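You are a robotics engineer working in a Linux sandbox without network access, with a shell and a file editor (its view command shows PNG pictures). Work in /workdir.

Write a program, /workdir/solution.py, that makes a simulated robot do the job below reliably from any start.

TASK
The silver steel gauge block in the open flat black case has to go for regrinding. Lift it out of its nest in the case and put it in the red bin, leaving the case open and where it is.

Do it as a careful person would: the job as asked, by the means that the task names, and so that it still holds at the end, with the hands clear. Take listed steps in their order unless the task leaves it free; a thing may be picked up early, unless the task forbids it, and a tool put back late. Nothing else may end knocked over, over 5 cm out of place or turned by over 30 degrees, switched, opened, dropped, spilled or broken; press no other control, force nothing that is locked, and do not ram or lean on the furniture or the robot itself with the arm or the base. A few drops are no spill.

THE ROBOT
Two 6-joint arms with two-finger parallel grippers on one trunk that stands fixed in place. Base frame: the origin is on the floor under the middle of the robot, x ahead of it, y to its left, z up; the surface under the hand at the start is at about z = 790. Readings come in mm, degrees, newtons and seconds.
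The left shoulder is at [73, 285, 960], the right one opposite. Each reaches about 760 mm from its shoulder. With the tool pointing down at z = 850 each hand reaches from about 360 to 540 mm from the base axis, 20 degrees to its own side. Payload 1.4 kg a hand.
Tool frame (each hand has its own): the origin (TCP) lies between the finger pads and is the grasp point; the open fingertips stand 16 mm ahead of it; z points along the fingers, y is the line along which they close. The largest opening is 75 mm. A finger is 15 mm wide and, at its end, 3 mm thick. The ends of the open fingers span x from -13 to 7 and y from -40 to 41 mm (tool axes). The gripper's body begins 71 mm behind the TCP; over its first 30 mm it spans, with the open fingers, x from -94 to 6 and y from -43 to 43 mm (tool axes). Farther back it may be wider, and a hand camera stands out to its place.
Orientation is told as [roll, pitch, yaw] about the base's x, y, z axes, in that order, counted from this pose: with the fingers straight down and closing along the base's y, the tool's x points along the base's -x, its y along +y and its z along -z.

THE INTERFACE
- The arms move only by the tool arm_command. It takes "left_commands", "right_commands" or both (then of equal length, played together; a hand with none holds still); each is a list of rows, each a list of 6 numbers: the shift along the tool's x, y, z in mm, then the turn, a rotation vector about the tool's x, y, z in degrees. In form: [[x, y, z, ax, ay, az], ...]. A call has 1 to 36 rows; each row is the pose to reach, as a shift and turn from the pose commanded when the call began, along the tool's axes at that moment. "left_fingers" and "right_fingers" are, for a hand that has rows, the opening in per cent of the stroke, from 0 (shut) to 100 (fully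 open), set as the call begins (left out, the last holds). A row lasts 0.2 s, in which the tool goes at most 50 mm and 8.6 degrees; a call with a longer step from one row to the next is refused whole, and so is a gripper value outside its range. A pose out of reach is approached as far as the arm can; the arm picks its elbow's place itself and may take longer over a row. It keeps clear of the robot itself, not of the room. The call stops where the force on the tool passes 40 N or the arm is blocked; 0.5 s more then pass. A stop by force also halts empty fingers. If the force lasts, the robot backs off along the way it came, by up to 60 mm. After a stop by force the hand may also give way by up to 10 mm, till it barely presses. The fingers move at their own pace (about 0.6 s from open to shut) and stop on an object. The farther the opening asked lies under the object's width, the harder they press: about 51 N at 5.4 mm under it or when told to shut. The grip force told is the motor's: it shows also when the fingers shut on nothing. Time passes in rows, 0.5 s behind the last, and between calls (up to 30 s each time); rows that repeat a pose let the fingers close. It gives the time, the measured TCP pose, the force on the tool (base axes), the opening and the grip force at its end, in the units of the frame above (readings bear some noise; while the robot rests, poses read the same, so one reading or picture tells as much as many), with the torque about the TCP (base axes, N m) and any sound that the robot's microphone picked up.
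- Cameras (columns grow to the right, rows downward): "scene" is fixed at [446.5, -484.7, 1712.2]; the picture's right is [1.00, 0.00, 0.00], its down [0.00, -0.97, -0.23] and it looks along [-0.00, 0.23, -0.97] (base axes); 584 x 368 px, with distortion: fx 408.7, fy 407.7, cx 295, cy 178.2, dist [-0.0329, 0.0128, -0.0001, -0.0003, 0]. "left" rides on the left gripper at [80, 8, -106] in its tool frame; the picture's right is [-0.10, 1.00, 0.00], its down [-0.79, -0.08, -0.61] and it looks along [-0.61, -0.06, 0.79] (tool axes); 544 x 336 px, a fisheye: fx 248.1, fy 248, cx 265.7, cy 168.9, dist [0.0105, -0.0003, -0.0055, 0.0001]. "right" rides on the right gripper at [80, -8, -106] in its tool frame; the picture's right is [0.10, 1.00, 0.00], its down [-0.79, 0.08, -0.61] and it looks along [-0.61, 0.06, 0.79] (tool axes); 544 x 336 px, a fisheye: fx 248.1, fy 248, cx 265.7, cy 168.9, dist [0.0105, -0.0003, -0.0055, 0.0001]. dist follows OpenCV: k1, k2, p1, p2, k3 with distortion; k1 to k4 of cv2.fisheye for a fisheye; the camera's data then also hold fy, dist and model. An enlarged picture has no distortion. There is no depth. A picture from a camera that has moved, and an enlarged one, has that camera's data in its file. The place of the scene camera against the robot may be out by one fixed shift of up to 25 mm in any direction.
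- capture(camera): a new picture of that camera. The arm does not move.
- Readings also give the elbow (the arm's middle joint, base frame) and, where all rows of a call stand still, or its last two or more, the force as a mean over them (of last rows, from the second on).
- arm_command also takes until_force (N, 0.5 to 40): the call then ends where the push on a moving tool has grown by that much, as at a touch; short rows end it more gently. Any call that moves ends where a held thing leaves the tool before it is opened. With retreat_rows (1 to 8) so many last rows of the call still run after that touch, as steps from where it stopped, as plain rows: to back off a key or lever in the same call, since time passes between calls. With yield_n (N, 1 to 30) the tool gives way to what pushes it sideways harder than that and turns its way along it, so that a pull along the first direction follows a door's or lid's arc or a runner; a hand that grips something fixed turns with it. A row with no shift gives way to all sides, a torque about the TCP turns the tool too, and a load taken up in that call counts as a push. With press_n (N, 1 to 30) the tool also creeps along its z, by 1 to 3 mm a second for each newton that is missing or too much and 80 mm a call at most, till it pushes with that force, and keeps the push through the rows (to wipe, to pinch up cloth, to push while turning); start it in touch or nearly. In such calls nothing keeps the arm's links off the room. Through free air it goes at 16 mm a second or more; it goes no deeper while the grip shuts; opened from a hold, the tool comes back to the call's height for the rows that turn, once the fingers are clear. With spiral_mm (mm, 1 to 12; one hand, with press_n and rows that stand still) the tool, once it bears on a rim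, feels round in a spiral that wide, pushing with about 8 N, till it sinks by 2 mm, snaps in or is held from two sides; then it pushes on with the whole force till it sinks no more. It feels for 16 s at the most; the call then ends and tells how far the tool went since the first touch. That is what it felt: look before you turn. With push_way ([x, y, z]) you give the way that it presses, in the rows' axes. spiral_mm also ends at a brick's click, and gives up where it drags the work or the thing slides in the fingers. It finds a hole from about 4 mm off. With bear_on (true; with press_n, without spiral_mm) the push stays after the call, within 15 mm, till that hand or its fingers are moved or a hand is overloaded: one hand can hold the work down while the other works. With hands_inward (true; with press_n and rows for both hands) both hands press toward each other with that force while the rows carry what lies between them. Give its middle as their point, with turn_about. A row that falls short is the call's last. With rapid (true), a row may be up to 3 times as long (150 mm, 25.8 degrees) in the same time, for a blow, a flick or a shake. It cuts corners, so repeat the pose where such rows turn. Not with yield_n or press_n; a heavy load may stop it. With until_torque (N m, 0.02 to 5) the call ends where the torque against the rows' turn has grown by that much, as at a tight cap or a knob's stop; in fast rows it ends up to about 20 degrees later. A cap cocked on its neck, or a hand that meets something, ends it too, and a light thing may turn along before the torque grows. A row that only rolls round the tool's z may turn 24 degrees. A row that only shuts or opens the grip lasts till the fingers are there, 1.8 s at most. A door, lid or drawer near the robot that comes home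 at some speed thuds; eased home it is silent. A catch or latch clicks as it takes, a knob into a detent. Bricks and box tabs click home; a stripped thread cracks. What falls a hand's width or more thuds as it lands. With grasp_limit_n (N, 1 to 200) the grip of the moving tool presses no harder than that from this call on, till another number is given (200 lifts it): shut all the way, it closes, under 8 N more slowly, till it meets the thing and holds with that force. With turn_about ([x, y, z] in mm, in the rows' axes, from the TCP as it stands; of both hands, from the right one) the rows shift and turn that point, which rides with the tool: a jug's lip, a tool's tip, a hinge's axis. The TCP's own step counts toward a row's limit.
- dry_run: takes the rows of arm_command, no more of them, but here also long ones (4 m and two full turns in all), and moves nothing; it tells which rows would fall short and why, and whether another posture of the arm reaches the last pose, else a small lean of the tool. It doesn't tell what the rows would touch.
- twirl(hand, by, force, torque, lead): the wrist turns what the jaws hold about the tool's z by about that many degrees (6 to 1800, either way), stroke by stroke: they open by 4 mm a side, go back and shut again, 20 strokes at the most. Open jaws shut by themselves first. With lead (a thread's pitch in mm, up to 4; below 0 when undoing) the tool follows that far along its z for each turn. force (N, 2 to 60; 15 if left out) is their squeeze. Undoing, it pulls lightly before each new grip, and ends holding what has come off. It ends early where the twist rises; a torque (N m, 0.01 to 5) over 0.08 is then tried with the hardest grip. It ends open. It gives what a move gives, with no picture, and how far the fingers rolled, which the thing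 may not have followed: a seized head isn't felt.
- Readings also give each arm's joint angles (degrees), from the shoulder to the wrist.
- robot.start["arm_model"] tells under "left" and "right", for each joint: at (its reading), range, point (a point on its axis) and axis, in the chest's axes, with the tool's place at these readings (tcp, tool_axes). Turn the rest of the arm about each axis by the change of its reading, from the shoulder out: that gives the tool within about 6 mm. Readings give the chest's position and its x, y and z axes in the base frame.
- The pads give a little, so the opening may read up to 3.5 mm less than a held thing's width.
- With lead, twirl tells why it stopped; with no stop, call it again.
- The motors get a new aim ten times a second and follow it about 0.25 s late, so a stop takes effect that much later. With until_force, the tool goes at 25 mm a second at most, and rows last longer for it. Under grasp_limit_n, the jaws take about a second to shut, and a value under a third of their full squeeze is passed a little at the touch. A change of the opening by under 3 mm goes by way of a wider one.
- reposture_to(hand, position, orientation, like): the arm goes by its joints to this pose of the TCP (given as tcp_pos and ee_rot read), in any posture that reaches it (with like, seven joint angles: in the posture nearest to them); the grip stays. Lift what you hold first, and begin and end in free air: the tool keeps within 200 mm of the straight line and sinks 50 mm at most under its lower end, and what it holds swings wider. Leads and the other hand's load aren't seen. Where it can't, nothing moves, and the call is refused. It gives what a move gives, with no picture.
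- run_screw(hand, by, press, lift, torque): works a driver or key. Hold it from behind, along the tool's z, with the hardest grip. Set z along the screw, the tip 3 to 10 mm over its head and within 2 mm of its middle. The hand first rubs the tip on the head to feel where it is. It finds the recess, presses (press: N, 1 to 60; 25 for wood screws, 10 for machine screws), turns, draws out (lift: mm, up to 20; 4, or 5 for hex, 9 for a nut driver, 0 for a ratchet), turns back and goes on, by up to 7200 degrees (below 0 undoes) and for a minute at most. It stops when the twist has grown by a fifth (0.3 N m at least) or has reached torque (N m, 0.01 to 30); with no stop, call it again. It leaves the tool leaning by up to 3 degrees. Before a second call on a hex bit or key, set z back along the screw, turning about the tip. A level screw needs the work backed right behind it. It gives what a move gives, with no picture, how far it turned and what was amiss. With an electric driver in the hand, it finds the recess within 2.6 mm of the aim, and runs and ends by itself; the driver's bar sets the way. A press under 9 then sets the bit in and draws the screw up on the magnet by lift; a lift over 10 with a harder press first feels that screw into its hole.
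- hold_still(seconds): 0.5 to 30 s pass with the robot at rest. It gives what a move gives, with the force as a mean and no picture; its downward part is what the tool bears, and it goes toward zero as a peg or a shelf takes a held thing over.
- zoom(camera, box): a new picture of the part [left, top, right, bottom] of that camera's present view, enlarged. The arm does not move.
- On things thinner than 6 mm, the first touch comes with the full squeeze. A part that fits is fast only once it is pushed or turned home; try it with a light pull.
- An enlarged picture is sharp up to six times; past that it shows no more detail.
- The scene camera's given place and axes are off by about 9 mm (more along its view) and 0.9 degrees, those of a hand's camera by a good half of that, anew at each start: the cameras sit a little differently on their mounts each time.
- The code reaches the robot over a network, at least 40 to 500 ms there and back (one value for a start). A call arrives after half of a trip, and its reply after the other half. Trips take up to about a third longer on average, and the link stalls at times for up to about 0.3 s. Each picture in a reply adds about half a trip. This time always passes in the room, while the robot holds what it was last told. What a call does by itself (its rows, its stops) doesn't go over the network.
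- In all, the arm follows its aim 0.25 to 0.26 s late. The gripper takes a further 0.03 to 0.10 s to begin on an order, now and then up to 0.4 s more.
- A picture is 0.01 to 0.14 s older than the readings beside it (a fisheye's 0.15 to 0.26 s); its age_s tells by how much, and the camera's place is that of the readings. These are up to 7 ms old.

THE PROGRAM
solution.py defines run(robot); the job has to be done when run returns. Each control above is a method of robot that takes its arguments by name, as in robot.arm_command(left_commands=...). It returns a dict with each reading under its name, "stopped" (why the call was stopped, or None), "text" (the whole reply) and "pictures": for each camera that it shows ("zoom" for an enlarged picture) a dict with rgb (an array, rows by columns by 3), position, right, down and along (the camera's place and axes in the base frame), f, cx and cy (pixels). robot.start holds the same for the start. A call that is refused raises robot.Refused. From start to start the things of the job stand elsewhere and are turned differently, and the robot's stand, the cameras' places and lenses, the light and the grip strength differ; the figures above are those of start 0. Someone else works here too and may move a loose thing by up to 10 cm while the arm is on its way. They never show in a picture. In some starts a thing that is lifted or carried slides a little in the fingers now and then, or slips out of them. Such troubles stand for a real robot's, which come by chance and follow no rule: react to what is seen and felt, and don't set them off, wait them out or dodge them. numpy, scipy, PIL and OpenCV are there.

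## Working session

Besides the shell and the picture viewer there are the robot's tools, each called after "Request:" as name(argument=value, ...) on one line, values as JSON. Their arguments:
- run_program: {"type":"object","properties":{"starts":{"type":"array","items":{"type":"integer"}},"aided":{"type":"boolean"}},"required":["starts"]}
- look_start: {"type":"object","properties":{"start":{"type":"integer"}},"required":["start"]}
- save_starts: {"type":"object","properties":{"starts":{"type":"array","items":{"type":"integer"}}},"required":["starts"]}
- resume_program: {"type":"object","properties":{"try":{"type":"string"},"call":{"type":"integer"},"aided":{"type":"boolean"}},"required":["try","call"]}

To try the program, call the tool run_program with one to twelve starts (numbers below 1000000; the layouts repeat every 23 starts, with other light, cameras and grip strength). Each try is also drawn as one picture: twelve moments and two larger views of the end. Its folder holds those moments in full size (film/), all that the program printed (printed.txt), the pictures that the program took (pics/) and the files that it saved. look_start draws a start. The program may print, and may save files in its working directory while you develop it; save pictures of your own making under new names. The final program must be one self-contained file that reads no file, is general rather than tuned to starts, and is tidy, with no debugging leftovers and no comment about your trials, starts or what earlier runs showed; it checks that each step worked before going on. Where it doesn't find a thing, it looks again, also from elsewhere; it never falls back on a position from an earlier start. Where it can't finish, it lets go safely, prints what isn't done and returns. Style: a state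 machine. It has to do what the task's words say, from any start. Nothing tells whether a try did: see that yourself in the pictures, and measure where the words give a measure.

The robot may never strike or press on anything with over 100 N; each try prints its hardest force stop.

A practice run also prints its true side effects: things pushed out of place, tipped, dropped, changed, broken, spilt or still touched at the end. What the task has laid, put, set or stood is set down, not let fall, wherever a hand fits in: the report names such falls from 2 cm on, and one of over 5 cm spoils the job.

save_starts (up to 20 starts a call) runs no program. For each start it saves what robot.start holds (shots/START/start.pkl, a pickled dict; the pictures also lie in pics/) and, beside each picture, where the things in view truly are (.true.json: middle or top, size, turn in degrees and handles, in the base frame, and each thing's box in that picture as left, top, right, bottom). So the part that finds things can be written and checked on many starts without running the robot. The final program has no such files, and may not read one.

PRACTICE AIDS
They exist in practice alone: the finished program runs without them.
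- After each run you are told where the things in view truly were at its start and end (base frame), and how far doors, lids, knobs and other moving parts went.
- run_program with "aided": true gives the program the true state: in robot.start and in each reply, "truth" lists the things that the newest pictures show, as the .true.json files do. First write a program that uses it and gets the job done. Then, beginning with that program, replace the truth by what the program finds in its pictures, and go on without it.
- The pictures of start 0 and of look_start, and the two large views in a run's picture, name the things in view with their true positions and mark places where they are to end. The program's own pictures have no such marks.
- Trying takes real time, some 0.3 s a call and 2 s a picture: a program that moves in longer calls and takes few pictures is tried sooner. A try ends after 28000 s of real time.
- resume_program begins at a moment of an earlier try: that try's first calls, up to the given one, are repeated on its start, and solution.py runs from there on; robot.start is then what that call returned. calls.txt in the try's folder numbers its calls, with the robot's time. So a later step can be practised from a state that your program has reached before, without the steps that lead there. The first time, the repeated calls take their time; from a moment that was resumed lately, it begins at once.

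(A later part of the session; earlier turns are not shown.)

```bash
cd /workdir && cat dev/p4_job.py && cat dev/wrap.py
```

```text
# ---------------------------------------------------------------- the robot

STROKE = 75.0
ROW_MM, ROW_DEGREES, MAX_ROWS = 26.0, 4.8, 33
LEFT_REST = np.array([290.0, 270.0, 1000.0])
REST = pose_at([290, -330, 1000, 5, 0, 0])
ASIDE = [pose_at([230, -440, 1010, 0, 0, 0]), pose_at([250, -170, 1010, 0, 0, 0])]
SWEEP = [pose_at([x, y, 1020, 20, 0, 0]) for x, y in ((450, -120), (470, -330), (420, -510), (390, 20))]


def read_pose(reading, hand):
    turn = Rotation.from_euler("xyz", reading[f"{hand}_ee_rot"], degrees=True)
    return Pose(reading[f"{hand}_tcp_pos"], turn.as_matrix() @ DOWN)


def rows_for(start, poses):
    steps = (start.inverse() @ pose for pose in poses)
    return [np.r_[step.p, rotation_vector(step.R)].round(3).tolist() for step in steps]


class Arm:
    """The right arm, its gripper and its camera."""

    def __init__(self, robot):
        self.robot, self.reading = robot, robot.start
        self.commanded = self.pose
        self.told_mount = self.pose.inverse() @ View(robot.start["pictures"]["right"]).pose
        self.mount, self.calibrated = self.told_mount, False
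        self.picture = robot.start["pictures"]["right"]
        self.holding = False

    @property
    def pose(self):
        return read_pose(self.reading, "right")

    @property
    def gap(self):
        return self.reading["right_finger_gap"]

    def play(self, poses, **options):
        """Send one call; False if it did not run to its end."""
        self.reading = self.robot.arm_command(right_commands=rows_for(self.commanded, poses), **options)
        whole = not self.reading["stopped"] and "out of reach" not in self.reading["text"]
        self.commanded = poses[-1] if whole else self.pose
        return whole

    def move(self, *waypoints, pace=1.0, **options):
        """Go smoothly through the waypoints; False if the arm was stopped on the way."""
        stances = np.array([stance_of(pose) for pose in (self.commanded, *waypoints)])
        legs = np.diff(stances, axis=0)
        turns = abs(np.diff(bearing(stances))) + np.linalg.norm(legs[:, 3:], axis=1)
        rows = np.maximum(np.linalg.norm(legs[:, :3], axis=1) / ROW_MM, turns / ROW_DEGREES) / pace
        marks = np.r_[0, np.cumsum(rows + 1e-6)]
        t = np.linspace(0, 1, int(marks[-1]) + 3)[1:]
        poses = [pose_at([np.interp(at, marks, column) for column in stances.T])
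                 for at in marks[-1] * t * t * (3 - 2 * t)]
        poses.append(poses[-1])
        return all(self.play(poses[i:i + MAX_ROWS], **options) for i in range(0, len(poses), MAX_ROWS))

    def travel(self, goal):
        """Rise clear of everything on the table if need be, then go to a pose in free air."""
        here = stance_of(self.commanded)
        if here[2] > TRAVEL_Z - 12:
            return self.move(goal)
        lifts = [pose_at(np.r_[here[:2] - back * (here[:2] - ARM_BASE[:2]), TRAVEL_Z, here[3] + tilt, here[4:]])
                 for back, tilt in ((0, 0), (0.02, 5), (0.05, 10), (0.1, 15))]
        return self.move(min(lifts, key=lambda pose: strain(pose.p, pose.R)), goal)

    def settle(self, goal, tolerance, tries):
        """Work off the joints' friction and sag till the reading is at the goal; returns the miss."""
        for _ in range(tries):
            miss = self.pose.step_to(goal)
            lead = goal.step_to(self.commanded) + miss
            if (abs(miss) < np.r_[tolerance, 1.5, 1.5, 1.5]).all() or np.linalg.norm(lead[:3]) > 20:
                break
            if not self.play([self.commanded.nudged(miss)] * 2):
                break
        return self.pose.step_to(goal)[:3]

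    def set_gap(self, gap):
        self.play([self.commanded] * 4, right_fingers=float(np.clip(100 * gap / STROKE, 0, 100)))

    def view(self, picture):
        """A hand picture with the camera's measured mount, the hand itself blanked out."""
        view = View(picture)
        tool = view.pose @ self.told_mount.inverse()
        if view.fisheye and not self.calibrated and not self.holding:
            fingers = fit_fingers(view, tool, self.gap)
            if fingers:
                self.mount, self.calibrated = fingers.pose.inverse() @ view.pose, True
        view.pose = tool @ self.mount
        view.hide([tool(solid) for solid in hand_solids(self.gap, self.holding)], 6 if self.calibrated else 18)
        return view

    def look(self):
        self.picture = self.robot.capture(camera="right")["pictures"]["right"]
        return self.view(self.picture)

    def look_closely(self, view, point, radius):
        """An enlargement of the part of the present view round a point."""
        u, v = view.project(point)
        half = max(40.0, radius * view.focal[0] / np.linalg.norm(point - view.pose.p))
        box = np.clip([u - half, v - half, u + half, v + half], 0, [view.width, view.height] * 2)
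        return self.view(self.robot.zoom(camera="right", box=[int(b) for b in box])["pictures"]["zoom"])

    def vantage(self, points, nearest):
        lens = View(self.picture)
        lens.pose = self.mount
        lens.hide(hand_solids(self.gap, self.holding), 6)
        return plan_vantage(lens, points, nearest)


# ---------------------------------------------------------------- the job

def differs(a, b, mm, degrees):
    step = a.step_to(b)
    return np.linalg.norm(step[:3]) > mm or np.linalg.norm(step[3:]) > degrees


class Job:
    """The state machine. Each state is a method that returns the name of the next one."""

    VISITS = 8   # how often a state may be entered before the job is given up

    def __init__(self, robot):
        self.robot, self.arm = robot, Arm(robot)
        self.bin = self.case = self.block = None   # poses as the hand camera last saw them
        self.bin_in_scene = None                   # the bin as the scene camera last saw it
        self.places = []                           # where to look for the block next
        self.plan = self.held = None
        self.problem = None

    def run(self):
        state, visits = "clear_left_arm", {}
        while state:
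            visits[state] = visits.get(state, 0) + 1
            if visits[state] > self.VISITS:
                state = self.fail(f"no progress at the step '{state}'")
            print(f"{self.arm.reading['time']:6.1f} s  {state}")
            try:
                state = getattr(self, state)()
            except self.robot.Refused as refusal:
                state = None if state == "give_up" else self.fail(f"the robot refused a call: {refusal}")

    def fail(self, problem):
        self.problem = problem
        return "give_up"

    # ------------------------------------------------------------ helpers

    def scene(self):
        return View(self.robot.capture(camera="scene")["pictures"]["scene"])

    def bin_has_moved(self):
        """Compare the bin with the last scene picture, and shift its known pose if it was moved."""
        fit = find_bin(self.scene(), TABLE, self.bin_in_scene)
        if not fit:
            return False
        before, self.bin_in_scene = self.bin_in_scene, fit.pose
        if before is None or np.linalg.norm((fit.pose.p - before.p)[:2]) < 12:
            return False
        self.bin = self.bin.nudged(np.r_[(fit.pose.p - before.p)[:2], 0, 0, 0, 0])
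        return True

    def table_under(self, point):
        """The table plane as the hand camera last saw it, with its origin under a point."""
        table = self.case or self.bin or TABLE
        return table.slid(*table.local(point)[:2])

    def measure_block(self, view, rough, on_case):
        """The block's exact pose from an enlarged picture; firmer if the case in view fixes the floor."""
        close = self.arm.look_closely(view, rough.p, 32)
        fit = fit_block(close, rough, *((0.7, 0.3) if on_case else (6, 1.5)))
        if fit:
            print("   block", fit.pose.p.round(1), round(fit.share, 2), rough.step_to(fit.pose).round(1))
        return fit.pose if fit else None

    def follow_block(self):
        """Look again and update case and block; False if they are no longer where they were."""
        view = self.arm.look()
        rough, on_case = self.block, self.case and in_tray(self.case, self.block.p)
        if on_case:
            case = follow_case(view, self.case)
            if not case or differs(case.pose, self.case, 22, 8):
                return False
            print("   case", case.pose.p.round(1), round(case.share, 2), case.count, self.case.step_to(case.pose).round(1))
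            rough, self.case = case.pose @ self.case.inverse() @ self.block, case.pose
        block = self.measure_block(view, rough, on_case)
        self.block = block or rough
        return block is not None

    def still_holding(self):
        self.arm.holding = self.arm.gap > BLOCK[2] - 4
        return self.arm.holding

    def lost(self):
        print("the block has slipped out of the fingers")
        self.places = [self.table_under(self.arm.pose.p)]
        return "search"

    # ------------------------------------------------------------ states

    def clear_left_arm(self):
        """Take the idle arm out of the way and out of the scene camera's view."""
        left = read_pose(self.arm.reading, "left")
        if left.p[1] < LEFT_REST[1] - 50:
            count = int(np.linalg.norm(LEFT_REST - left.p) / ROW_MM) + 1
            poses = [Pose(p, left.R) for p in np.linspace(left.p, LEFT_REST, count + 1)[1:]]
            self.arm.reading = self.robot.arm_command(left_commands=rows_for(left, poses))
        return "survey"

    def survey(self):
        """Get rough places of bin and case: from the scene camera, else from the hand camera."""
        bin_pose, places = None, []
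        for pose, by_hand in [(None, False)] + [(p, False) for p in ASIDE] + [(p, True) for p in SWEEP]:
            if pose:
                self.arm.travel(pose)
            view = self.arm.look() if by_hand else self.scene()
            fit = None if bin_pose else find_bin(view, TABLE)
            if fit:
                bin_pose = fit.pose
                self.bin_in_scene = None if by_hand else fit.pose
            places = places or case_places(view)
            if bin_pose and (places or self.arm.holding):
                self.bin, self.places = TABLE.slid(*bin_pose.p[:2], TABLE.step_to(bin_pose)[5]), places
                return "view_bin"
        return self.fail("the red bin was not found" if places else "the open case was not found")

    def view_bin(self):
        """Measure the bin with the hand camera."""
        self.arm.travel(self.arm.vantage(self.bin(BIN_SHAPE.corners), 280))
        if self.arm.holding and not self.still_holding():
            return self.lost()
        view = self.arm.look()
        fit = find_bin(view, TABLE, self.bin)
        if not fit:
            return "survey"
        print("   bin", fit.pose.p.round(1), TABLE.step_to(fit.pose)[3:].round(1), round(fit.share, 2), fit.count, "mount", self.arm.calibrated, self.arm.told_mount.step_to(self.arm.mount).round(1))
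        aimed_well = np.linalg.norm(fit.pose.p - self.bin.p) < 70
        self.bin = fit.pose
        if not aimed_well:
            return "view_bin"
        return "enter_bin" if self.arm.holding else "view_block"

    def view_block(self):
        """Find the block, and the case round it, from above with the hand camera."""
        if not self.places:
            return "survey"
        place = self.places.pop(0)
        self.arm.travel(self.arm.vantage(place(rectangle(80, 90, 0)), 230))
        view = self.arm.look()
        spots = spot_blocks(view, self.table_under(place.p).slid(0, 0, z=FLOOR), 125)
        around = [self.table_under(block.p) for _, block in spots[:1]] + [self.table_under(place.p)]
        case = next(filter(None, (find_case(view, frame) for frame in around)), None)
        if case:
            self.case = case.pose
            print("   case", case.pose.p.round(1), TABLE.step_to(case.pose)[3:].round(1), round(case.share, 2), case.count)
            spots = spot_blocks(view, self.table_under(place.p).slid(0, 0, z=FLOOR), 125)
            spots.sort(key=lambda spot: not in_tray(self.case, spot[1].p))
        for _, rough in spots[:3]:
            on_case = bool(case) and in_tray(self.case, rough.p)
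            self.block = self.measure_block(view, rough if on_case else rough.slid(0, 0, z=-FLOOR), on_case)
            if self.block:
                return "approach"
        return "view_block"

    def approach(self):
        """Come down to just over the block in stages, looking again at each."""
        self.plan = plan_grasp(self.block, self.case, self.bin)
        print("   grasp", round(self.plan.cost), round(self.plan.clearance, 1), stance_of(self.block @ self.plan.poses[0]).round())
        if self.plan.clearance < 0:
            return self.fail("the hand cannot get at the block where it lies")
        self.arm.set_gap(self.plan.gap)
        for stage in (7, 5, 3, 1):
            arrived = self.arm.move(self.block @ self.plan.poses[stage])
            moved = stage > 1 and self.bin_has_moved()
            if not arrived or moved or not self.follow_block():
                self.back_out(self.block, stage)
                self.places = [self.table_under(self.block.p)]
                return "view_bin" if moved else "view_block"
        return "grip"

    def back_out(self, frame, stage):
        """Leave along the planned way in, from a stage of it."""
        return self.arm.move(*[frame @ pose for pose in self.plan.poses[min(stage + 1, len(self.plan.poses) - 1):]])

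    def grip(self):
        """Line the fingers up with the block, lower them to its floor and shut them."""
        tolerance = abs(self.block.R @ self.plan.poses[0].R @ [3.0, 0, 0]) + 1.2
        for _ in range(3):
            near = self.block @ self.plan.poses[1]
            miss = self.arm.settle(near, tolerance, 5)
            self.follow_block()
            off = (self.block @ self.plan.poses[1]).local(self.arm.pose.p)
            print("   near", miss.round(1), off.round(1))
            if abs(off[1]) < 2.5:
                break
        goal = self.block @ self.plan.poses[0]
        self.arm.move(self.arm.commanded.nudged(self.arm.pose.step_to(goal)), pace=0.3)
        print("   down", self.arm.pose.step_to(goal).round(1), self.arm.reading["right_force"])
        miss = self.arm.settle(goal, tolerance + [1, 1, 0], 3)
        print("   at", miss.round(1), self.arm.reading["right_force"])
        self.arm.look()
        self.arm.set_gap(0)
        self.held = self.arm.pose.inverse() @ self.block
        self.held.p[1] = 0
        print("   gap", self.arm.gap)
        if min(abs(self.arm.gap + 1 - BLOCK[:2])) < 3.5:
            self.arm.holding = True
            return "lift"
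        self.arm.set_gap(self.plan.gap)
        self.back_out(self.block, 0)
        self.places = [self.table_under(self.block.p)]
        return "view_block"

    def lift(self):
        """Lift the block straight out of its place and up to travelling height."""
        self.arm.move(self.block @ self.plan.poses[1], pace=0.4)
        if self.still_holding():
            self.back_out(self.block, 1)
        return "view_bin" if self.still_holding() else self.lost()

    def enter_bin(self):
        """Lower the block to the floor of the bin, checking the bin's place on the way."""
        self.plan = plan_release(self.bin, self.held, self.arm.gap)
        print("   release", round(self.plan.cost), round(self.plan.clearance, 1), stance_of(self.bin @ self.plan.poses[0]).round())
        for stage in (7, 5, 2):
            arrived = self.arm.move(self.bin @ self.plan.poses[stage])
            if not self.still_holding():
                self.back_out(self.bin, stage)
                return self.lost()
            fit = follow_bin(self.arm.look(), self.bin)
            print("   bin", fit and (self.bin.step_to(fit.pose).round(1), round(fit.share, 2), fit.count))
            if not arrived or (not fit and stage > 2):
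                self.back_out(self.bin, stage)
                return "view_bin"
            if fit:
                self.bin = fit.pose
        goal = self.bin @ self.plan.poses[0]
        self.arm.move(goal, pace=0.4)
        miss = self.arm.settle(goal, [6, 6, 2], 2)
        print("   at", miss.round(1), self.arm.reading["right_force"])
        return "release"

    def release(self):
        self.block = self.arm.pose @ self.held
        self.arm.set_gap(self.plan.gap)
        self.arm.holding = False
        self.arm.look()
        self.back_out(self.bin, 0)
        return "verify"

    def verify(self):
        view = self.arm.look()
        self.arm.travel(self.arm.vantage(self.table_under(self.block.p)(rectangle(30, 30, FLOOR)), 260))
        view = self.arm.look()
        floor = self.bin.slid(*self.bin.local(self.block.p)[:2], z=FLOOR)
        print("   spots", [(round(c, 2), (b.p - self.block.p).round()) for c, b in spot_blocks(view, floor, 60)])
        return "finish"

    def search(self):
        self.arm.set_gap(STROKE)
        return "view_block"

    def finish(self):
        self.arm.travel(REST)
        self.scene()
        print("done: the gauge block lies in the red bin")

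    def give_up(self):
        self.arm.travel(REST)
        print(f"not done: {self.problem}")


def run(robot):
    Job(robot).run()


import pickle as _pk
class _Log:
    def __init__(s,r): s.r=r; s.start=r.start; s.Refused=r.Refused; s.log=[('start',{},r.start)]; s.T={}; s.see(r.start)
    def see(s,rep):
        for t in rep.get('truth') or []:
            if 'centre' in t and t['name'] in('gauge block','rework bin','gauge case'):
                k=(t['centre'],t.get('yaw'),t.get('tilt'))
                if s.T.get(t['name'])!=k and (t['name'] in s.T) and (t['name']!='gauge block' or k[0][2]<830): print('      TRUTH',t['name'],k)
                s.T[t['name']]=k
    def __getattr__(s,n):
        def f(**k):
            rep=getattr(s.r,n)(**k); s.log.append((n,k,rep)); s.see(rep)
            if rep.get('stopped') or 'out of reach' in rep['text'] or 'sound' in rep['text']: print('      CALL',len(s.log)-1,rep.get('stopped'),[l for l in rep['text'].split('\n') if 'reach' in l or 'sound' in l],rep.get('right_tcp_pos'),rep.get('right_finger_gap'))
            return rep
        return f
_run=run
def run(robot):
    np.set_printoptions(suppress=True,legacy='1.25')
    L=_Log(robot)
    try: _run(L)
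    finally: _pk.dump(L.log,open('log.pkl','wb'))
```

```bash
cd /workdir; cat dev/t8.py; cat dev/t9.py; cat dev/showlog.py; cat dev/t6.py; ls; ls runs 2>/dev/null | head -40
```

```text
import sys,pickle,json,time
src=''.join(open(f'dev/{n}.py').read() for n in('p1_geom','p2_vision','p3_plan')); exec(src); np.set_printoptions(suppress=True,precision=0,linewidth=200)
for i in range(23):
    T={t['name']:t for t in json.load(open(f'shots/{i}/pics/000_scene.true.json'))['things'] if 'centre' in t}
    b=T['gauge block']['centre']; block=Block(Pose(b[:2]+[803]),FLAT); case=Pose([b[0],b[1]+38,790]); B=Pose(T['rework bin']['centre'][:2]+[790],rotation([0,0,T['rework bin']['yaw']]))
    t=time.time(); g=plan_grasp(block,case,case,B); out=['G c%.0f clr%.0f gap%.0f %s %.1fs'%(g.cost,g.clearance,g.gap,stance_of(block.pose@g.poses[0])[2:],time.time()-t)]
    for known in (True,False):
        t=time.time(); r=plan_release(B,known,Block(g.poses[0].inverse(),FLAT),20); blk=r.poses[0]@g.poses[0].inverse()
        out.append('c%.0f clr%.0f tilt%.0f h%.0f %s %.1fs'%(r.cost,r.clearance,np.degrees(np.arccos(blk.R[2,2])),blk([0,0,-4.5])[2]-8.5,stance_of(B@r.poses[0])[3:],time.time()-t))
    print(i,B.p[:2],round(T['rework bin']['yaw']),' | '.join(out))
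import sys,pickle,json,time; sys.path.insert(0,'dev')
from core import *
np.set_printoptions(suppress=True,precision=2,linewidth=200)
CUBE=np.vstack([rectangle(1,1,z) for z in (-1,1)])
def arm_solids(reading):
    solids=[]
    for hand in ('left','right'):
        tool=read_pose(reading,hand); wrist=tool(WRIST); elbow=np.array(reading[f'{hand}_elbow'])
        solids+=[tool(HAND+HAND_PER_GAP*75), np.vstack([wrist+45*CUBE, elbow+45*CUBE])]
    return solids
def patches(view):
    middle, step = TABLE.slid(*WORK_AREA.mean(0)), 5
    warmth, valid, x, y = view.from_above(view.warmth(), middle, 480, step)
    red = view.from_above(view.red, middle, 480, step)[0]
    wood = valid & (warmth > 0.6)
    black = (valid & (warmth < 0.5) & (red < 0.7 * np.median(red[wood]))).astype(np.float32)
    inner=cv2.GaussianBlur(black,(0,0),7)
    ring=np.zeros((61,61),np.float32); cv2.circle(ring,(30,30),27,1,6); ring/=ring.sum()
    around=cv2.filter2D(black,-1,ring)
    patch=(inner-2*around)*in_work_area(middle(np.dstack([x,y,0*x])))
    peaks=np.flatnonzero((patch>0.1)&(patch==maximum_filter(patch,40)))
    return [(patch.flat[i],middle.slid(x.flat[i],y.flat[i])) for i in sorted(peaks,key=lambda i:-patch.flat[i])]
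tiles=[]
for i in range(80):
    s=pickle.load(open(f'shots/{i}/start.pkl','rb')); T={t['name']:t for t in json.load(open(f'shots/{i%23}/pics/000_scene.true.json'))['things'] if 'centre' in t}
    c=np.array(T['gauge block']['centre'])+[0,38,0]
    v=View(s['pictures']['scene']); v.hide(arm_solids(s),10)
    P=patches(v)
    print(i,[(round(float(a),2),(p.p-c)[:2].round()) for a,p in P[:3]])
    if i<12:
        im=np.array(s['pictures']['scene']['rgb']).copy(); im[v.hidden>0,2]=200; tiles.append(im)
cv2.imwrite('/tmp/a.png',cv2.resize(np.vstack([np.hstack([cv2.resize(t,(584,368)) for t in tiles[k:k+3]]) for k in range(0,12,3)]),None,fx=.75,fy=.75,interpolation=cv2.INTER_AREA)[...,::-1])
import pickle,sys,numpy as np
np.set_printoptions(suppress=True,legacy='1.25')
L=pickle.load(open(sys.argv[1]+'/log.pkl','rb'))
a,b=int(sys.argv[2]),int(sys.argv[3])
for i,(n,k,r) in enumerate(L):
    if a<=i<=b:
        kk={x:(len(v) if 'commands' in x else v) for x,v in k.items()}
        blk=[(t.get('centre'),t.get('yaw'),t.get('tilt')) for t in r.get('truth') or [] if t['name']=='gauge block']
        print(i,n,kk,r.get('time'),r.get('right_tcp_pos'),r.get('right_ee_rot'),'F',r.get('right_force'),'gap',r.get('right_finger_gap'),r.get('right_gripper_force'),blk,r.get('stopped') or '')
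        if len(sys.argv)>4: print(r['text'])
# front/back hypotheses of the bin in hand views
import sys,pickle,glob,time; sys.path.insert(0,'dev')
from core import *
import core
np.set_printoptions(suppress=True,precision=1,linewidth=200)
class Rb: pass
def views():
    for f in sorted(glob.glob('runs/00[56]*/log.pkl')):
        L=dict(pickle.load(open(f,'rb'))); r=Rb(); r.start=L['start']
        for tag in ['case_hi','bin_hi','bin_back','v1','v2','v3']:
            if tag not in L: continue
            a=Arm(r); a.view(L[tag]['pictures']['right']); v=a.view(L[tag]['pictures']['right'])
            T=[t for t in r.start['truth'] if t['name']=='rework bin'][0]
            yield f[5:16]+' '+tag,v,Pose(T['top'][:2]+[790],rotation([0,0,T['yaw']]))
    for f in sorted(glob.glob('runs/00[78]*/log.pkl')):
        L=pickle.load(open(f,'rb')); r=Rb(); r.start=L[0][2]; a=Arm(r)
        c=[x for x in L if x[0]=='capture' and x[1]['camera']=='right'][0]
        a.view(c[2]['pictures']['right']); v=a.view(c[2]['pictures']['right'])
        T=[t for t in r.start['truth'] if t['name']=='rework bin'][0]
        yield f[5:16],v,Pose(T['top'][:2]+[790],rotation([0,0,T['yaw']]))
if __name__=='__main__':
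  for name,v,B in views():
    image,votes=bin_images(v); out=[]
    for yaw in (0,180):
        p=slide_over(v,BIN_SHAPE,votes,[B.slid(0,0,yaw)])[0]
        f=fit_outline(v,BIN_SHAPE,p,image,(16,12,8,6,4,3,3),(25,25,10,3,3,15),0.04)
        m=BIN_SHAPE.mask(v,f.pose)>0
        out.append('%s sh %.2f n %d wrong %d/%d'%(B.slid(0,0,yaw).step_to(f.pose),f.share,f.count,(votes[m]<-.5).sum(),(votes[~m]>.5).sum()))
    b=find_bin(v,TABLE)
    print(name,b and round(B.step_to(b.pose)[5]),'|',' | '.join(out))
dev
pics
runs
shots
solution.py
start0
003_start0
004_start20
005_start13
005_start18
005_start21
005_start5
006_start1
006_start20
006_start5
006_start6
007_start0
007_start1
007_start5
008_start10
008_start2
008_start3
008_start4
008_start6
008_start7
008_start8
008_start9
009_start6
010_start8
011_start8
012_start6
013_start6
014_start8
```

```bash
cd /workdir && cat runs/008_start4/printed.txt; python3 dev/showlog.py runs/008_start6 0 45 | cut -c1-260
```

```text
   0.0 s  clear_left_arm
   2.6 s  survey
   2.6 s  view_bin
   bin [ 430.6 -369.9  784.3] [-0.   3.3 93.9] 1.0 136 mount True [ 1.3  3.5 -2.9 -0.1 -0.1 -0. ]
   5.5 s  view_block
   case [550.9 -83.4 784.9] [-2.7 -0.2  1.8] 0.94 108
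   block [ 551.3 -120.1  800.2] 1.0 [-0.8  0.7  0.6  0.1 -0.2  0.3]
   9.3 s  approach
   grasp 10 6.9 [ 547. -120.  809.   29.  -11.   14.]
   case [553.3 -85.  787.4] 0.96 88 [ 2.5 -1.7  2.5  0.4 -0.3 -0.2]
   block [ 552.8 -121.7  802.9] 1.0 [-0.8  0.2  0.4 -0.  -0.1 -0.8]
   case [553.9 -84.8 787.6] 0.99 89 [ 0.5  0.2  0.3  0.   0.3 -0.3]
   block [ 552.9 -121.5  803.7] 1.0 [-0.2 -0.1  0.5 -0.  -0.2 -0. ]
   case [553.5 -83.4 787.4] 1.0 94 [-0.4  1.5 -0.2 -0.3  0.1 -0.4]
   block [ 552.1 -120.2  803.7] 1.0 [-0.1 -0.2  0.  -0.  -0.1  0.3]
      TRUTH gauge block ([569.0, -71.0, 798.0], -86.0, 0)
   case [552.8 -80.4 787.5] 0.98 88 [-0.6  3.   0.   0.  -0.4 -0.1]
  24.4 s  view_block
   case [550.  -86.6 783.3] [-3.  -0.5  1.5] 0.95 105
   block [568.2 -75.3 796.3] 0.98 [ 0.9 -0.3  0.4  0.1 -0.  -7.1]
  26.8 s  approach
   grasp 13 9.0 [556. -76. 804.  37. -13.  12.]
   case [555.6 -83.9 789.4] 0.91 69 [ 5.6  2.7  6.1  0.6 -0.9 -0.9]
   block [573.5 -73.5 803. ] 1.0 [-0.3 -0.5  0.2  0.  -0.3 -0.2]
   case [554.1 -82.8 790.6] 0.95 72 [-1.5  1.1  1.2  0.1  1.2  0.1]
   block [572.7 -72.2 803.5] 0.8 [ 0.5  0.2 -0.4 -0.  -0.  -0.3]
   case [554.7 -82.3 790.1] 0.95 78 [ 0.6  0.5 -0.5 -0.1 -0.2 -0.4]
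   block [572.8 -71.9 803.1] 0.73 [-0.5 -0.   0.1 -0.  -0.   0.1]
   case [554.8 -80.2 790.5] 0.95 107 [ 0.1  2.1  0.4 -0.5 -1.  -0.5]
   block [571.7 -70.4 803.9] 0.95 [-1.1 -0.6  0.2  0.1 -0.   0.1]
  39.7 s  grip
   case [553.7 -77.4 790.6] 0.98 104 [-1.   2.8  0.1  0.   0.1  0.2]
   block [569.7 -67.9 804.4] 0.95 [-1.  -0.3  0.4  0.1  0.1  0.2]
   near [-0.5  1.4  1.1] [-0.5 -3.9  2.8]
   case [553.6 -76.9 791.1] 1.0 93 [-0.1  0.6  0.5  0.  -0.   0. ]
   block [569.7 -67.1 804.9] 1.0 [ 0.1  0.2  0.1  0.1 -0.   0.1]
   near [0.4 0.  2.8] [ 2.5 -0.5  2.3]
   down [-2.3 -2.2 -9.5 -0.3  0.8  0.1] [0.2, 0.2, 1.5]
   at [-0.6 -0.6 -0.8] [-0.1, 0.9, 2.1]
      TRUTH gauge block ([569.0, -70.0, 799.0], -86.0, 1)
   gap 18.8
  49.2 s  lift
      TRUTH gauge block ([563.0, -74.0, 807.0], -86.0, 3)
  53.3 s  view_bin
   bin [ 424.3 -363.7  782.5] [ 1.1  3.3 94.3] 0.97 182 mount True [ 1.3  3.5 -2.9 -0.1 -0.1 -0. ]
  58.5 s  enter_bin
   release 6 24.1 [ 407. -363.  819.  -12.   -3.  -14.]
   bin (array([10.3, -2. ,  5.5,  0.3, -1.1, -0. ]), 0.98, 98)
   bin (array([ 2.1, -0.2,  0.3,  0.1, -0.5, -0.1]), 0.98, 52)
   bin (array([-0.3,  3.3,  0.7, -0.1, -0.4,  0.9]), 1.0, 48)
      TRUTH gauge block ([418.0, -363.0, 811.0], -88.0, 49)
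      TRUTH gauge block ([417.0, -363.0, 808.0], -88.0, 49)
   at [-0.   0.5 -1.2] [-1.0, 0.4, 0.4]
  69.3 s  release
      TRUTH gauge block ([417.0, -363.0, 798.0], -88.0, 0)
  73.3 s  verify
   spots [(0.6, array([ -6., -10.,  -9.]))]
  75.3 s  finish
done: the gauge block lies in the red bin
0 start {} 0.0 [286.8, -270.6, 959.1] [0.5, -0.2, 0.0] F [-0.4, -0.4, -0.4] gap 75.2 0.0 [([600.0, -118.0, 798.0], -90.0, 0)] 
1 arm_command {'left_commands': 10} 2.6 [286.9, -270.7, 959.1] [0.5, -0.2, 0.0] F [0.2, 0.2, 1.0] gap 75.2 0.0 [([600.0, -118.0, 798.0], -90.0, 0)] 
2 capture {'camera': 'scene'} None None None F None gap None None [([600.0, -118.0, 798.0], -90.0, 0)] 
3 arm_command {'right_commands': 14} 7.0 [540.1, -408.8, 989.3] [-0.1, -22.1, -13.2] F [-12.2, 2.4, -4.6] gap 75.2 0.1 [([600.0, -118.0, 798.0], -90.0, 0)] 
4 capture {'camera': 'right'} None None None F None gap None None [([600.0, -118.0, 798.0], -90.0, 0)] 
5 arm_command {'right_commands': 14} 10.8 [509.7, -127.8, 977.5] [0.2, -18.0, 20.5] F [2.2, 0.6, 2.3] gap 75.2 0.0 [([600.0, -118.0, 798.0], -90.0, 0)] 
6 capture {'camera': 'right'} None None None F None gap None None [([600.0, -118.0, 798.0], -90.0, 0)] 
7 zoom {'camera': 'right', 'box': [209, 60, 289, 140]} None None None F None gap None None [([600.0, -118.0, 798.0], -90.0, 0)] 
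8 arm_command {'right_commands': 4, 'right_fingers': 45.67726118841899} 15.1 [508.6, -128.2, 977.7] [0.2, -17.8, 20.7] F [-4.4, -0.9, -2.4] gap 34.4 0.0 [([600.0, -118.0, 798.0], -90.0, 0)] 
9 arm_command {'right_commands': 8} 17.3 [586.8, -114.8, 967.1] [2.2, -34.6, -1.2] F [-6.4, -4.7, -1.8] gap 34.4 0.2 [([600.0, -118.0, 798.0], -90.0, 0)] 
10 capture {'camera': 'scene'} None None None F None gap None None [([600.0, -118.0, 798.0], -90.0, 0)] 
11 capture {'camera': 'right'} None None None F None gap None None [([600.0, -118.0, 798.0], -90.0, 0)] 
12 zoom {'camera': 'right', 'box': [234, 0, 314, 53]} None None None F None gap None None [([600.0, -118.0, 798.0], -90.0, 0)] 
13 arm_command {'right_commands': 4} 19.6 [595.2, -113.1, 928.4] [2.5, -34.6, -1.4] F [3.7, 1.5, 1.9] gap 34.4 0.1 [([600.0, -118.0, 798.0], -90.0, 0)] 
14 capture {'camera': 'scene'} None None None F None gap None None [([600.0, -118.0, 798.0], -90.0, 0)] 
15 capture {'camera': 'right'} None None None F None gap None None [([600.0, -118.0, 798.0], -90.0, 0)] 
16 zoom {'camera': 'right', 'box': [229, 0, 309, 70]} None None None F None gap None None [([600.0, -118.0, 798.0], -90.0, 0)] 
17 arm_command {'right_commands': 4} 21.8 [598.3, -112.1, 891.8] [2.4, -34.4, -1.5] F [0.1, -0.4, 1.6] gap 34.4 0.0 [([600.0, -118.0, 798.0], -90.0, 0)] 
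18 capture {'camera': 'scene'} None None None F None gap None None [([600.0, -118.0, 798.0], -90.0, 0)] 
19 capture {'camera': 'right'} None None None F None gap None None [([600.0, -118.0, 798.0], -90.0, 0)] 
20 zoom {'camera': 'right', 'box': [223, 15, 311, 103]} None None None F None gap None None [([600.0, -118.0, 798.0], -90.0, 0)] 
21 arm_command {'right_commands': 4} 24.0 [600.4, -111.2, 850.1] [2.4, -34.5, -1.4] F [-0.5, 0.1, 1.5] gap 34.4 0.0 [([600.0, -118.0, 798.0], -90.0, 0)] 
22 capture {'camera': 'right'} None None None F None gap None None [([600.0, -118.0, 798.0], -90.0, 0)] 
23 zoom {'camera': 'right', 'box': [211, 52, 316, 157]} None None None F None gap None None [([600.0, -118.0, 798.0], -90.0, 0)] 
24 arm_command {'right_commands': 2} 25.5 [597.2, -114.4, 838.5] [1.7, -33.8, -1.3] F [0.2, -0.3, 1.5] gap 34.4 0.0 [([600.0, -118.0, 798.0], -90.0, 0)] 
25 capture {'camera': 'right'} None None None F None gap None None [([600.0, -118.0, 798.0], -90.0, 0)] 
26 zoom {'camera': 'right', 'box': [214, 70, 320, 176]} None None None F None gap None None [([600.0, -118.0, 798.0], -90.0, 0)] 
27 arm_command {'right_commands': 5} 27.6 [597.4, -114.4, 816.9] [1.7, -33.7, -1.2] F [-0.1, 0.5, 2.1] gap 34.4 0.1 [([600.0, -118.0, 798.0], -90.0, 0)] 
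28 capture {'camera': 'right'} None None None F None gap None None [([600.0, -118.0, 798.0], -90.0, 0)] 
29 arm_command {'right_commands': 4, 'right_fingers': 0.0} 29.4 [598.4, -114.0, 816.9] [1.8, -34.1, -1.4] F [-0.6, 0.8, 2.4] gap 18.8 51.1 [([601.0, -117.0, 798.0], -90.0, 0)] 
30 arm_command {'right_commands': 6} 31.3 [590.6, -116.3, 824.3] [1.0, -32.2, -0.8] F [0.0, 0.6, -2.8] gap 18.8 51.1 [([592.0, -120.0, 804.0], -90.0, 2)] 
31 arm_command {'right_commands': 7} 33.6 [586.2, -118.6, 962.9] [2.0, -34.3, -1.4] F [-0.1, 0.1, -0.8] gap 0.0 35.2 [([575.0, -137.0, 810.0], 95.0, 89)] stopped in row 7 (right hand): the held thing left the tool; the commanded pose is now the measured one
32 arm_command {'right_commands': 4, 'right_fingers': 100.0} 35.5 [586.2, -118.4, 963.0] [2.0, -34.3, -1.4] F [0.5, 0.7, 0.6] gap 74.8 0.2 [([575.0, -137.0, 810.0], 95.0, 89)] 
33 arm_command {'right_commands': 8} 37.8 [510.0, -147.4, 969.9] [-0.3, -15.8, 18.3] F [8.0, 2.3, 2.5] gap 74.8 0.1 [([575.0, -137.0, 810.0], 95.0, 89)] 
34 capture {'camera': 'right'} None None None F None gap None None [([575.0, -137.0, 810.0], 95.0, 89)] 
35 zoom {'camera': 'right', 'box': [221, 63, 301, 143]} None None None F None gap None None [([575.0, -137.0, 810.0], 95.0, 89)] 
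36 zoom {'camera': 'right', 'box': [271, 106, 351, 186]} None None None F None gap None None [([575.0, -137.0, 810.0], 95.0, 89)] 
37 zoom {'camera': 'right', 'box': [305, 99, 385, 179]} None None None F None gap None None [([575.0, -137.0, 810.0], 95.0, 89)] 
38 capture {'camera': 'scene'} None None None F None gap None None [([575.0, -137.0, 810.0], 95.0, 89)] 
39 arm_command {'right_commands': 9} 43.5 [540.7, -308.1, 991.7] [-0.1, -20.4, -0.8] F [-8.1, 0.1, -3.1] gap 74.8 0.0 [([575.0, -137.0, 810.0], 95.0, 89)] 
40 capture {'camera': 'right'} None None None F None gap None None [([575.0, -137.0, 810.0], 95.0, 89)] 
41 arm_command {'right_commands': 10} 46.5 [481.8, -121.8, 978.4] [0.5, -13.5, 22.7] F [-5.4, -3.3, -2.7] gap 74.8 0.0 [([575.0, -137.0, 810.0], 95.0, 89)] 
42 capture {'camera': 'right'} None None None F None gap None None [([575.0, -137.0, 810.0], 95.0, 89)] 
43 zoom {'camera': 'right', 'box': [188, 72, 268, 152]} None None None F None gap None None [([575.0, -137.0, 810.0], 95.0, 89)] 
44 zoom {'camera': 'right', 'box': [238, 113, 318, 193]} None None None F None gap None None [([575.0, -137.0, 810.0], 95.0, 89)] 
45 zoom {'camera': 'right', 'box': [233, 140, 313, 220]} None None None F None gap None None [([575.0, -137.0, 810.0], 95.0, 89)] 
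```

```bash
cd /workdir && python3 dev/showlog.py runs/008_start6 30 33 t | cut -c1-400; python3 - <<'E'
import json
print(json.dumps(json.load(open('shots/6/pics/000_scene.true.json')),indent=0)[:3000].replace('\n',' '))
E
```

```text
30 arm_command {'right_commands': 6} 31.3 [590.6, -116.3, 824.3] [1.0, -32.2, -0.8] F [0.0, 0.6, -2.8] gap 18.8 51.1 [([592.0, -120.0, 804.0], -90.0, 2)] 
time: 31.3
left_tcp_pos: [290.2, 269.9, 998.1]
left_ee_rot: [0.5, -0.3, 0.0]
left_force: [1.0, -1.2, -0.7]
left_ft_torque: [0.08, -0.02, 0.02]
left_finger_gap: 75.2
left_gripper_force: 0.1
left_joint angles: [6.6, 0.6, 0.0, 99.8, 79.3, 90.5, 6.5]
left_elbow: [83.0, 297.0, 1223.9]
right_tcp_pos: [590.6, -116.3, 824.3]
right_ee_rot: [1.0, -32.2, -0.8]
right_force: [0.0, 0.6, -2.8]
right_ft_torque: [0.04, -0.02, -0.01]
right_finger_gap: 18.8
right_gripper_force: 51.1
right_joint angles: [20.7, 53.2, 0.0, 65.9, 30.3, 100.4, 18.4]
right_elbow: [276.1, -218.1, 1117.8]
right joints allow a turn about the tool's z of: [100.0, -140.0]
chest position: [0.0, 0.0, 960.0]
chest axes: [[1.0, 0.0, 0.0], [0.0, 1.0, 0.0], [0.0, 0.0, 1.0]]
31 arm_command {'right_commands': 7} 33.6 [586.2, -118.6, 962.9] [2.0, -34.3, -1.4] F [-0.1, 0.1, -0.8] gap 0.0 35.2 [([575.0, -137.0, 810.0], 95.0, 89)] stopped in row 7 (right hand): the held thing left the tool; the commanded pose is now the measured one
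time: 33.6
left_tcp_pos: [290.4, 269.9, 998.0]
left_ee_rot: [0.6, -0.4, -0.1]
left_force: [0.7, 0.9, -0.1]
left_ft_torque: [0.02, 0.01, -0.02]
left_finger_gap: 75.2
left_gripper_force: 0.0
left_joint angles: [6.6, 0.6, 0.0, 99.8, 79.3, 90.6, 6.6]
left_elbow: [83.0, 297.0, 1223.9]
right_tcp_pos: [586.2, -118.6, 962.9]
right_ee_rot: [2.0, -34.3, -1.4]
right_force: [-0.1, 0.1, -0.8]
right_ft_torque: [-0.02, 0.01, 0.0]
right_finger_gap: 0.0
right_gripper_force: 35.2
right_joint angles: [20.7, 46.9, 0.0, 46.2, 53.9, 100.3, 18.4]
right_elbow: [258.8, -224.9, 1140.0]
right joints allow a turn about the tool's z of: [100.0, -140.0]
chest position: [0.0, 0.0, 960.0]
chest axes: [[1.0, 0.0, 0.0], [0.0, 1.0, 0.0], [0.0, 0.0, 1.0]]
stopped in row 7 (right hand): the held thing left the tool; the commanded pose is now the measured one
32 arm_command {'right_commands': 4, 'right_fingers': 100.0} 35.5 [586.2, -118.4, 963.0] [2.0, -34.3, -1.4] F [0.5, 0.7, 0.6] gap 74.8 0.2 [([575.0, -137.0, 810.0], 95.0, 89)] 
time: 35.5
left_tcp_pos: [290.4, 269.9, 998.0]
left_ee_rot: [0.6, -0.4, -0.1]
left_force: [-1.1, 0.1, -0.7]
left_mean force: [0.02, -0.11, 0.17]
left_ft_torque: [0.04, -0.01, 0.01]
left_finger_gap: 75.2
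left_gripper_force: 0.2
left_joint angles: [6.6, 0.6, 0.0, 99.8, 79.3, 90.6, 6.6]
left_elbow: [83.0, 297.0, 1223.9]
right_tcp_pos: [586.2, -118.4, 963.0]
right_ee_rot: [2.0, -34.3, -1.4]
right_force: [0.5, 0.7, 0.6]
right_mean force: [1.07, 0.54, 0.25]
right_ft_torque: [-0.01, 0.0, -0.03]
right_finger_gap: 74.8
right_gripper_force: 0.2
right_joint angles: [20.7, 46.9, 0.0, 46.2, 53.9, 100.3, 18.4]
right_elbow: [258.8, -224.9, 1140.0]
right joints allow a turn about the tool's z of: [100.0, -140.0]
chest position: [0.0, 0.0, 960.0]
chest axes: [[1.0, 0.0, 0.0], [0.0, 1.0, 0.0], [0.0, 0.0, 1.0]]
33 arm_command {'right_commands': 8} 37.8 [510.0, -147.4, 969.9] [-0.3, -15.8, 18.3] F [8.0, 2.3, 2.5] gap 74.8 0.1 [([575.0, -137.0, 810.0], 95.0, 89)] 
time: 37.8
left_tcp_pos: [290.4, 269.9, 998.0]
left_ee_rot: [0.6, -0.4, -0.1]
left_force: [0.3, -0.9, -0.1]
left_ft_torque: [0.02, -0.02, -0.01]
left_finger_gap: 75.2
left_gripper_force: 0.1
left_joint angles: [6.6, 0.6, 0.0, 99.8, 79.3, 90.6, 6.6]
left_elbow: [83.0, 297.0, 1223.9]
right_tcp_pos: [510.0, -147.4, 969.9]
right_ee_rot: [-0.3, -15.8, 18.3]
right_force: [8.0, 2.3, 2.5]
right_ft_torque: [-0.06, -0.01, -0.01]
right_finger_gap: 74.8
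right_gripper_force: 0.1
right_joint angles: [18.8, 45.9, 0.0, 41.8, 76.4, 90.5, 0.5]
right_elbow: [258.0, -232.1, 1144.0]
right joints allow a turn about the tool's z of: [120.0, -120.0]
chest position: [0.0, 0.0, 960.0]
chest axes: [[1.0, 0.0, 0.0], [0.0, 1.0, 0.0], [0.0, 0.0, 1.0]]
{ "time_s": 0.0, "things": [ { "name": "gauge block", "centre": [ 600.0, -118.0, 798.0 ], "size": [ 20.0, 30.0, 9.0 ], "yaw": -90.0, "tilt": 0, "foot_top_z": [ 794.0, 803.0 ], "box": [ 328, 268, 346, 289 ] }, { "name": "rework bin", "top": [ 629.0, -398.0, 794.0 ], "size": [ 136.0, 221.0 ], "yaw": 176.0 }, { "name": "gauge case", "centre": [ 600.0, -80.0, 796.0 ], "size": [ 140.0, 90.0, 13.0 ], "yaw": -90.0, "tilt": 0, "foot_top_z": [ 790.0, 803.0 ], "box": [ 308, 248, 400, 335 ] }, { "name": "rework bin", "centre": [ 629.0, -398.0, 852.0 ], "size": [ 150.0, 235.0, 125.0 ], "yaw": 176.0, "tilt": 0, "foot_top_z": [ 790.0, 915.0 ], "handles": [ [ 637.0, -284.0, 855.0 ] ], "box": [ 116, 114, 276, 270 ] }, { "name": "gauge case lid", "centre": [ 662.0, -80.0, 846.0 ], "handles": [ [ 677.0, -80.0, 890.0 ] ], "moves": "turns", "axis": [ 0.0, 1.0, 0.0 ], "pivot": [ 645.0, -80.0, 804.0 ], "now": 110.0, "shut_open": [ 0.0, 110.0 ], "box": [ 296, 288, 373, 354 ] } ] }
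```

View /workdir/start0/pics/000_scene.png

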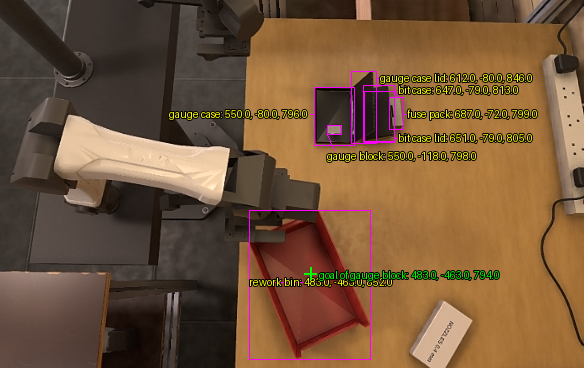

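```bash
cd /workdir && python3 - <<'E'
import pickle,glob
n=0
for f in sorted(glob.glob('runs/*/log.pkl')):
    try: L=pickle.load(open(f,'rb'))
    except Exception as e: print(f,e); continue
    for x in L:
        r=x[-1]
        if isinstance(r,dict) and 'reach' in r.get('text',''):
            print(f,x[0],[l for l in r['text'].split('\n') if 'reach' in l]); n+=1
print(n)
E
grep -n "def fit_block" -A14 dev/v1/p2_vision.py; grep -n TRAVEL_Z dev/v1/p1_geom.py; cat dev/t7.py; cat dev/t10.py | head -40; nproc
```

```text
runs/005_start18/log.pkl  ['right hand out of reach, approached as far as the arm can: row 7 (row 7: joint 4 at its end (1 is at the shoulder); short by 21.0 mm and 0.0 degrees)']
runs/005_start5/log.pkl  ['right hand out of reach, approached as far as the arm can: row 8 (row 8: joint 4 at its end (1 is at the shoulder); short by 20.0 mm and 0.0 degrees)']
runs/005_start5/log.pkl  ['right hand out of reach, approached as far as the arm can: row 2 (row 2: joint 4 at its end (1 is at the shoulder); short by 10.0 mm and 0.0 degrees)']
3
235:def fit_block(view, block, height_spread, tilt_spread):
236-    """Fit the block's top face; None if its edges are not there."""
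237-    pixels_per_mm = view.focal[0] / np.linalg.norm(block.p - view.pose.p)
238-    reaches = np.maximum(np.array([4, 3, 2, 1.2, 0.8, 0.5]) * pixels_per_mm, 2.5).round()
239-    fit = fit_outline(view, BLOCK_SHAPE, block, steel_image(view), reaches,
240-                      (10, 10, height_spread, tilt_spread, tilt_spread, 15), 0.02)
241-    return fit if fit.share > 0.6 and fit.count > 25 else None
242-
243-
244-def in_tray(case, point):
245-    return bool((abs(case.local(point)[:2]) < TRAY[:2] - TRAY_WALL).all())
246-
247-
248-def in_bin(bin_pose, point):
249-    return bool((abs(bin_pose.local(point)[:2]) < BIN_INSIDE).all())
26:TRAVEL_Z = TABLE_Z + BIN_HEIGHT + 50         # TCP height that clears everything on the table
import sys,pickle,glob; sys.path.insert(0,'dev')
from core import *
np.set_printoptions(suppress=True,precision=1,linewidth=200)
for f in sys.argv[1:]:
    L=pickle.load(open(f+'/log.pkl','rb')); cmd=read_pose(L[0][2],'right'); prev=cmd; pq=np.array(L[0][2]['right_joint angles']); print(f)
    for i,(n,k,r) in enumerate(L):
        if n=='arm_command' and 'right_commands' in k:
            row=k['right_commands'][-1]; old=cmd; cmd=cmd@Pose(row[:3],rotation(row[3:])); p=read_pose(r,'right'); q=np.array(r['right_joint angles'])
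            if p.p[2]<900: print(i,'cmdstep',old.step_to(cmd)[:3],'moved',prev.step_to(p)[:3],'lead',p.step_to(cmd),'dq',q-pq,'F',r['right_force'],r['right_finger_gap'])
            if r['stopped'] or 'out of reach' in r['text']: cmd=p
            prev=p; pq=q
import sys,pickle,json,time; sys.path.insert(0,'dev')
from core import *
tiles=[]
for i in (0,3,7,8,10,30):
    s=pickle.load(open(f'shots/{i}/start.pkl','rb')); v=View(s['pictures']['scene']); tool=read_pose(s,'right')
    im=cv2.resize(np.clip(np.array(s['pictures']['scene']['rgb'])*1.6,0,255).astype(np.uint8),None,fx=3,fy=3,interpolation=cv2.INTER_CUBIC)
    w=tool(WRIST); out=w-ARM_BASE; out[2]=0; out/=np.linalg.norm(out)
    for d in (0,30,60,90):
        p=w+d*out; uv=(v.project(p)+.5)*3; r=30*v.focal[0]/v.pose.local(p)[2]*3
        cv2.circle(im,tuple(int(a) for a in uv),int(r) if d in(0,60) else 3,(0,255,0),1)
    for p in (tool([86,-8,-114]),tool([-94,43,-60]),tool([-94,-43,-60]),np.array(s['right_elbow'])):
        cv2.circle(im,tuple(int(a) for a in (v.project(p)+.5)*3),4,(255,0,0),-1)
    c=((v.project(w)+.5)*3).astype(int); im=np.pad(im,((230,230),(230,230),(0,0)))
    tiles.append(im[c[1]:c[1]+460,c[0]:c[0]+460])
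cv2.imwrite('/tmp/a.png',np.vstack([np.hstack(tiles[k:k+3]) for k in (0,3)])[...,::-1])
print(s['arm_model']['right'])
2
```

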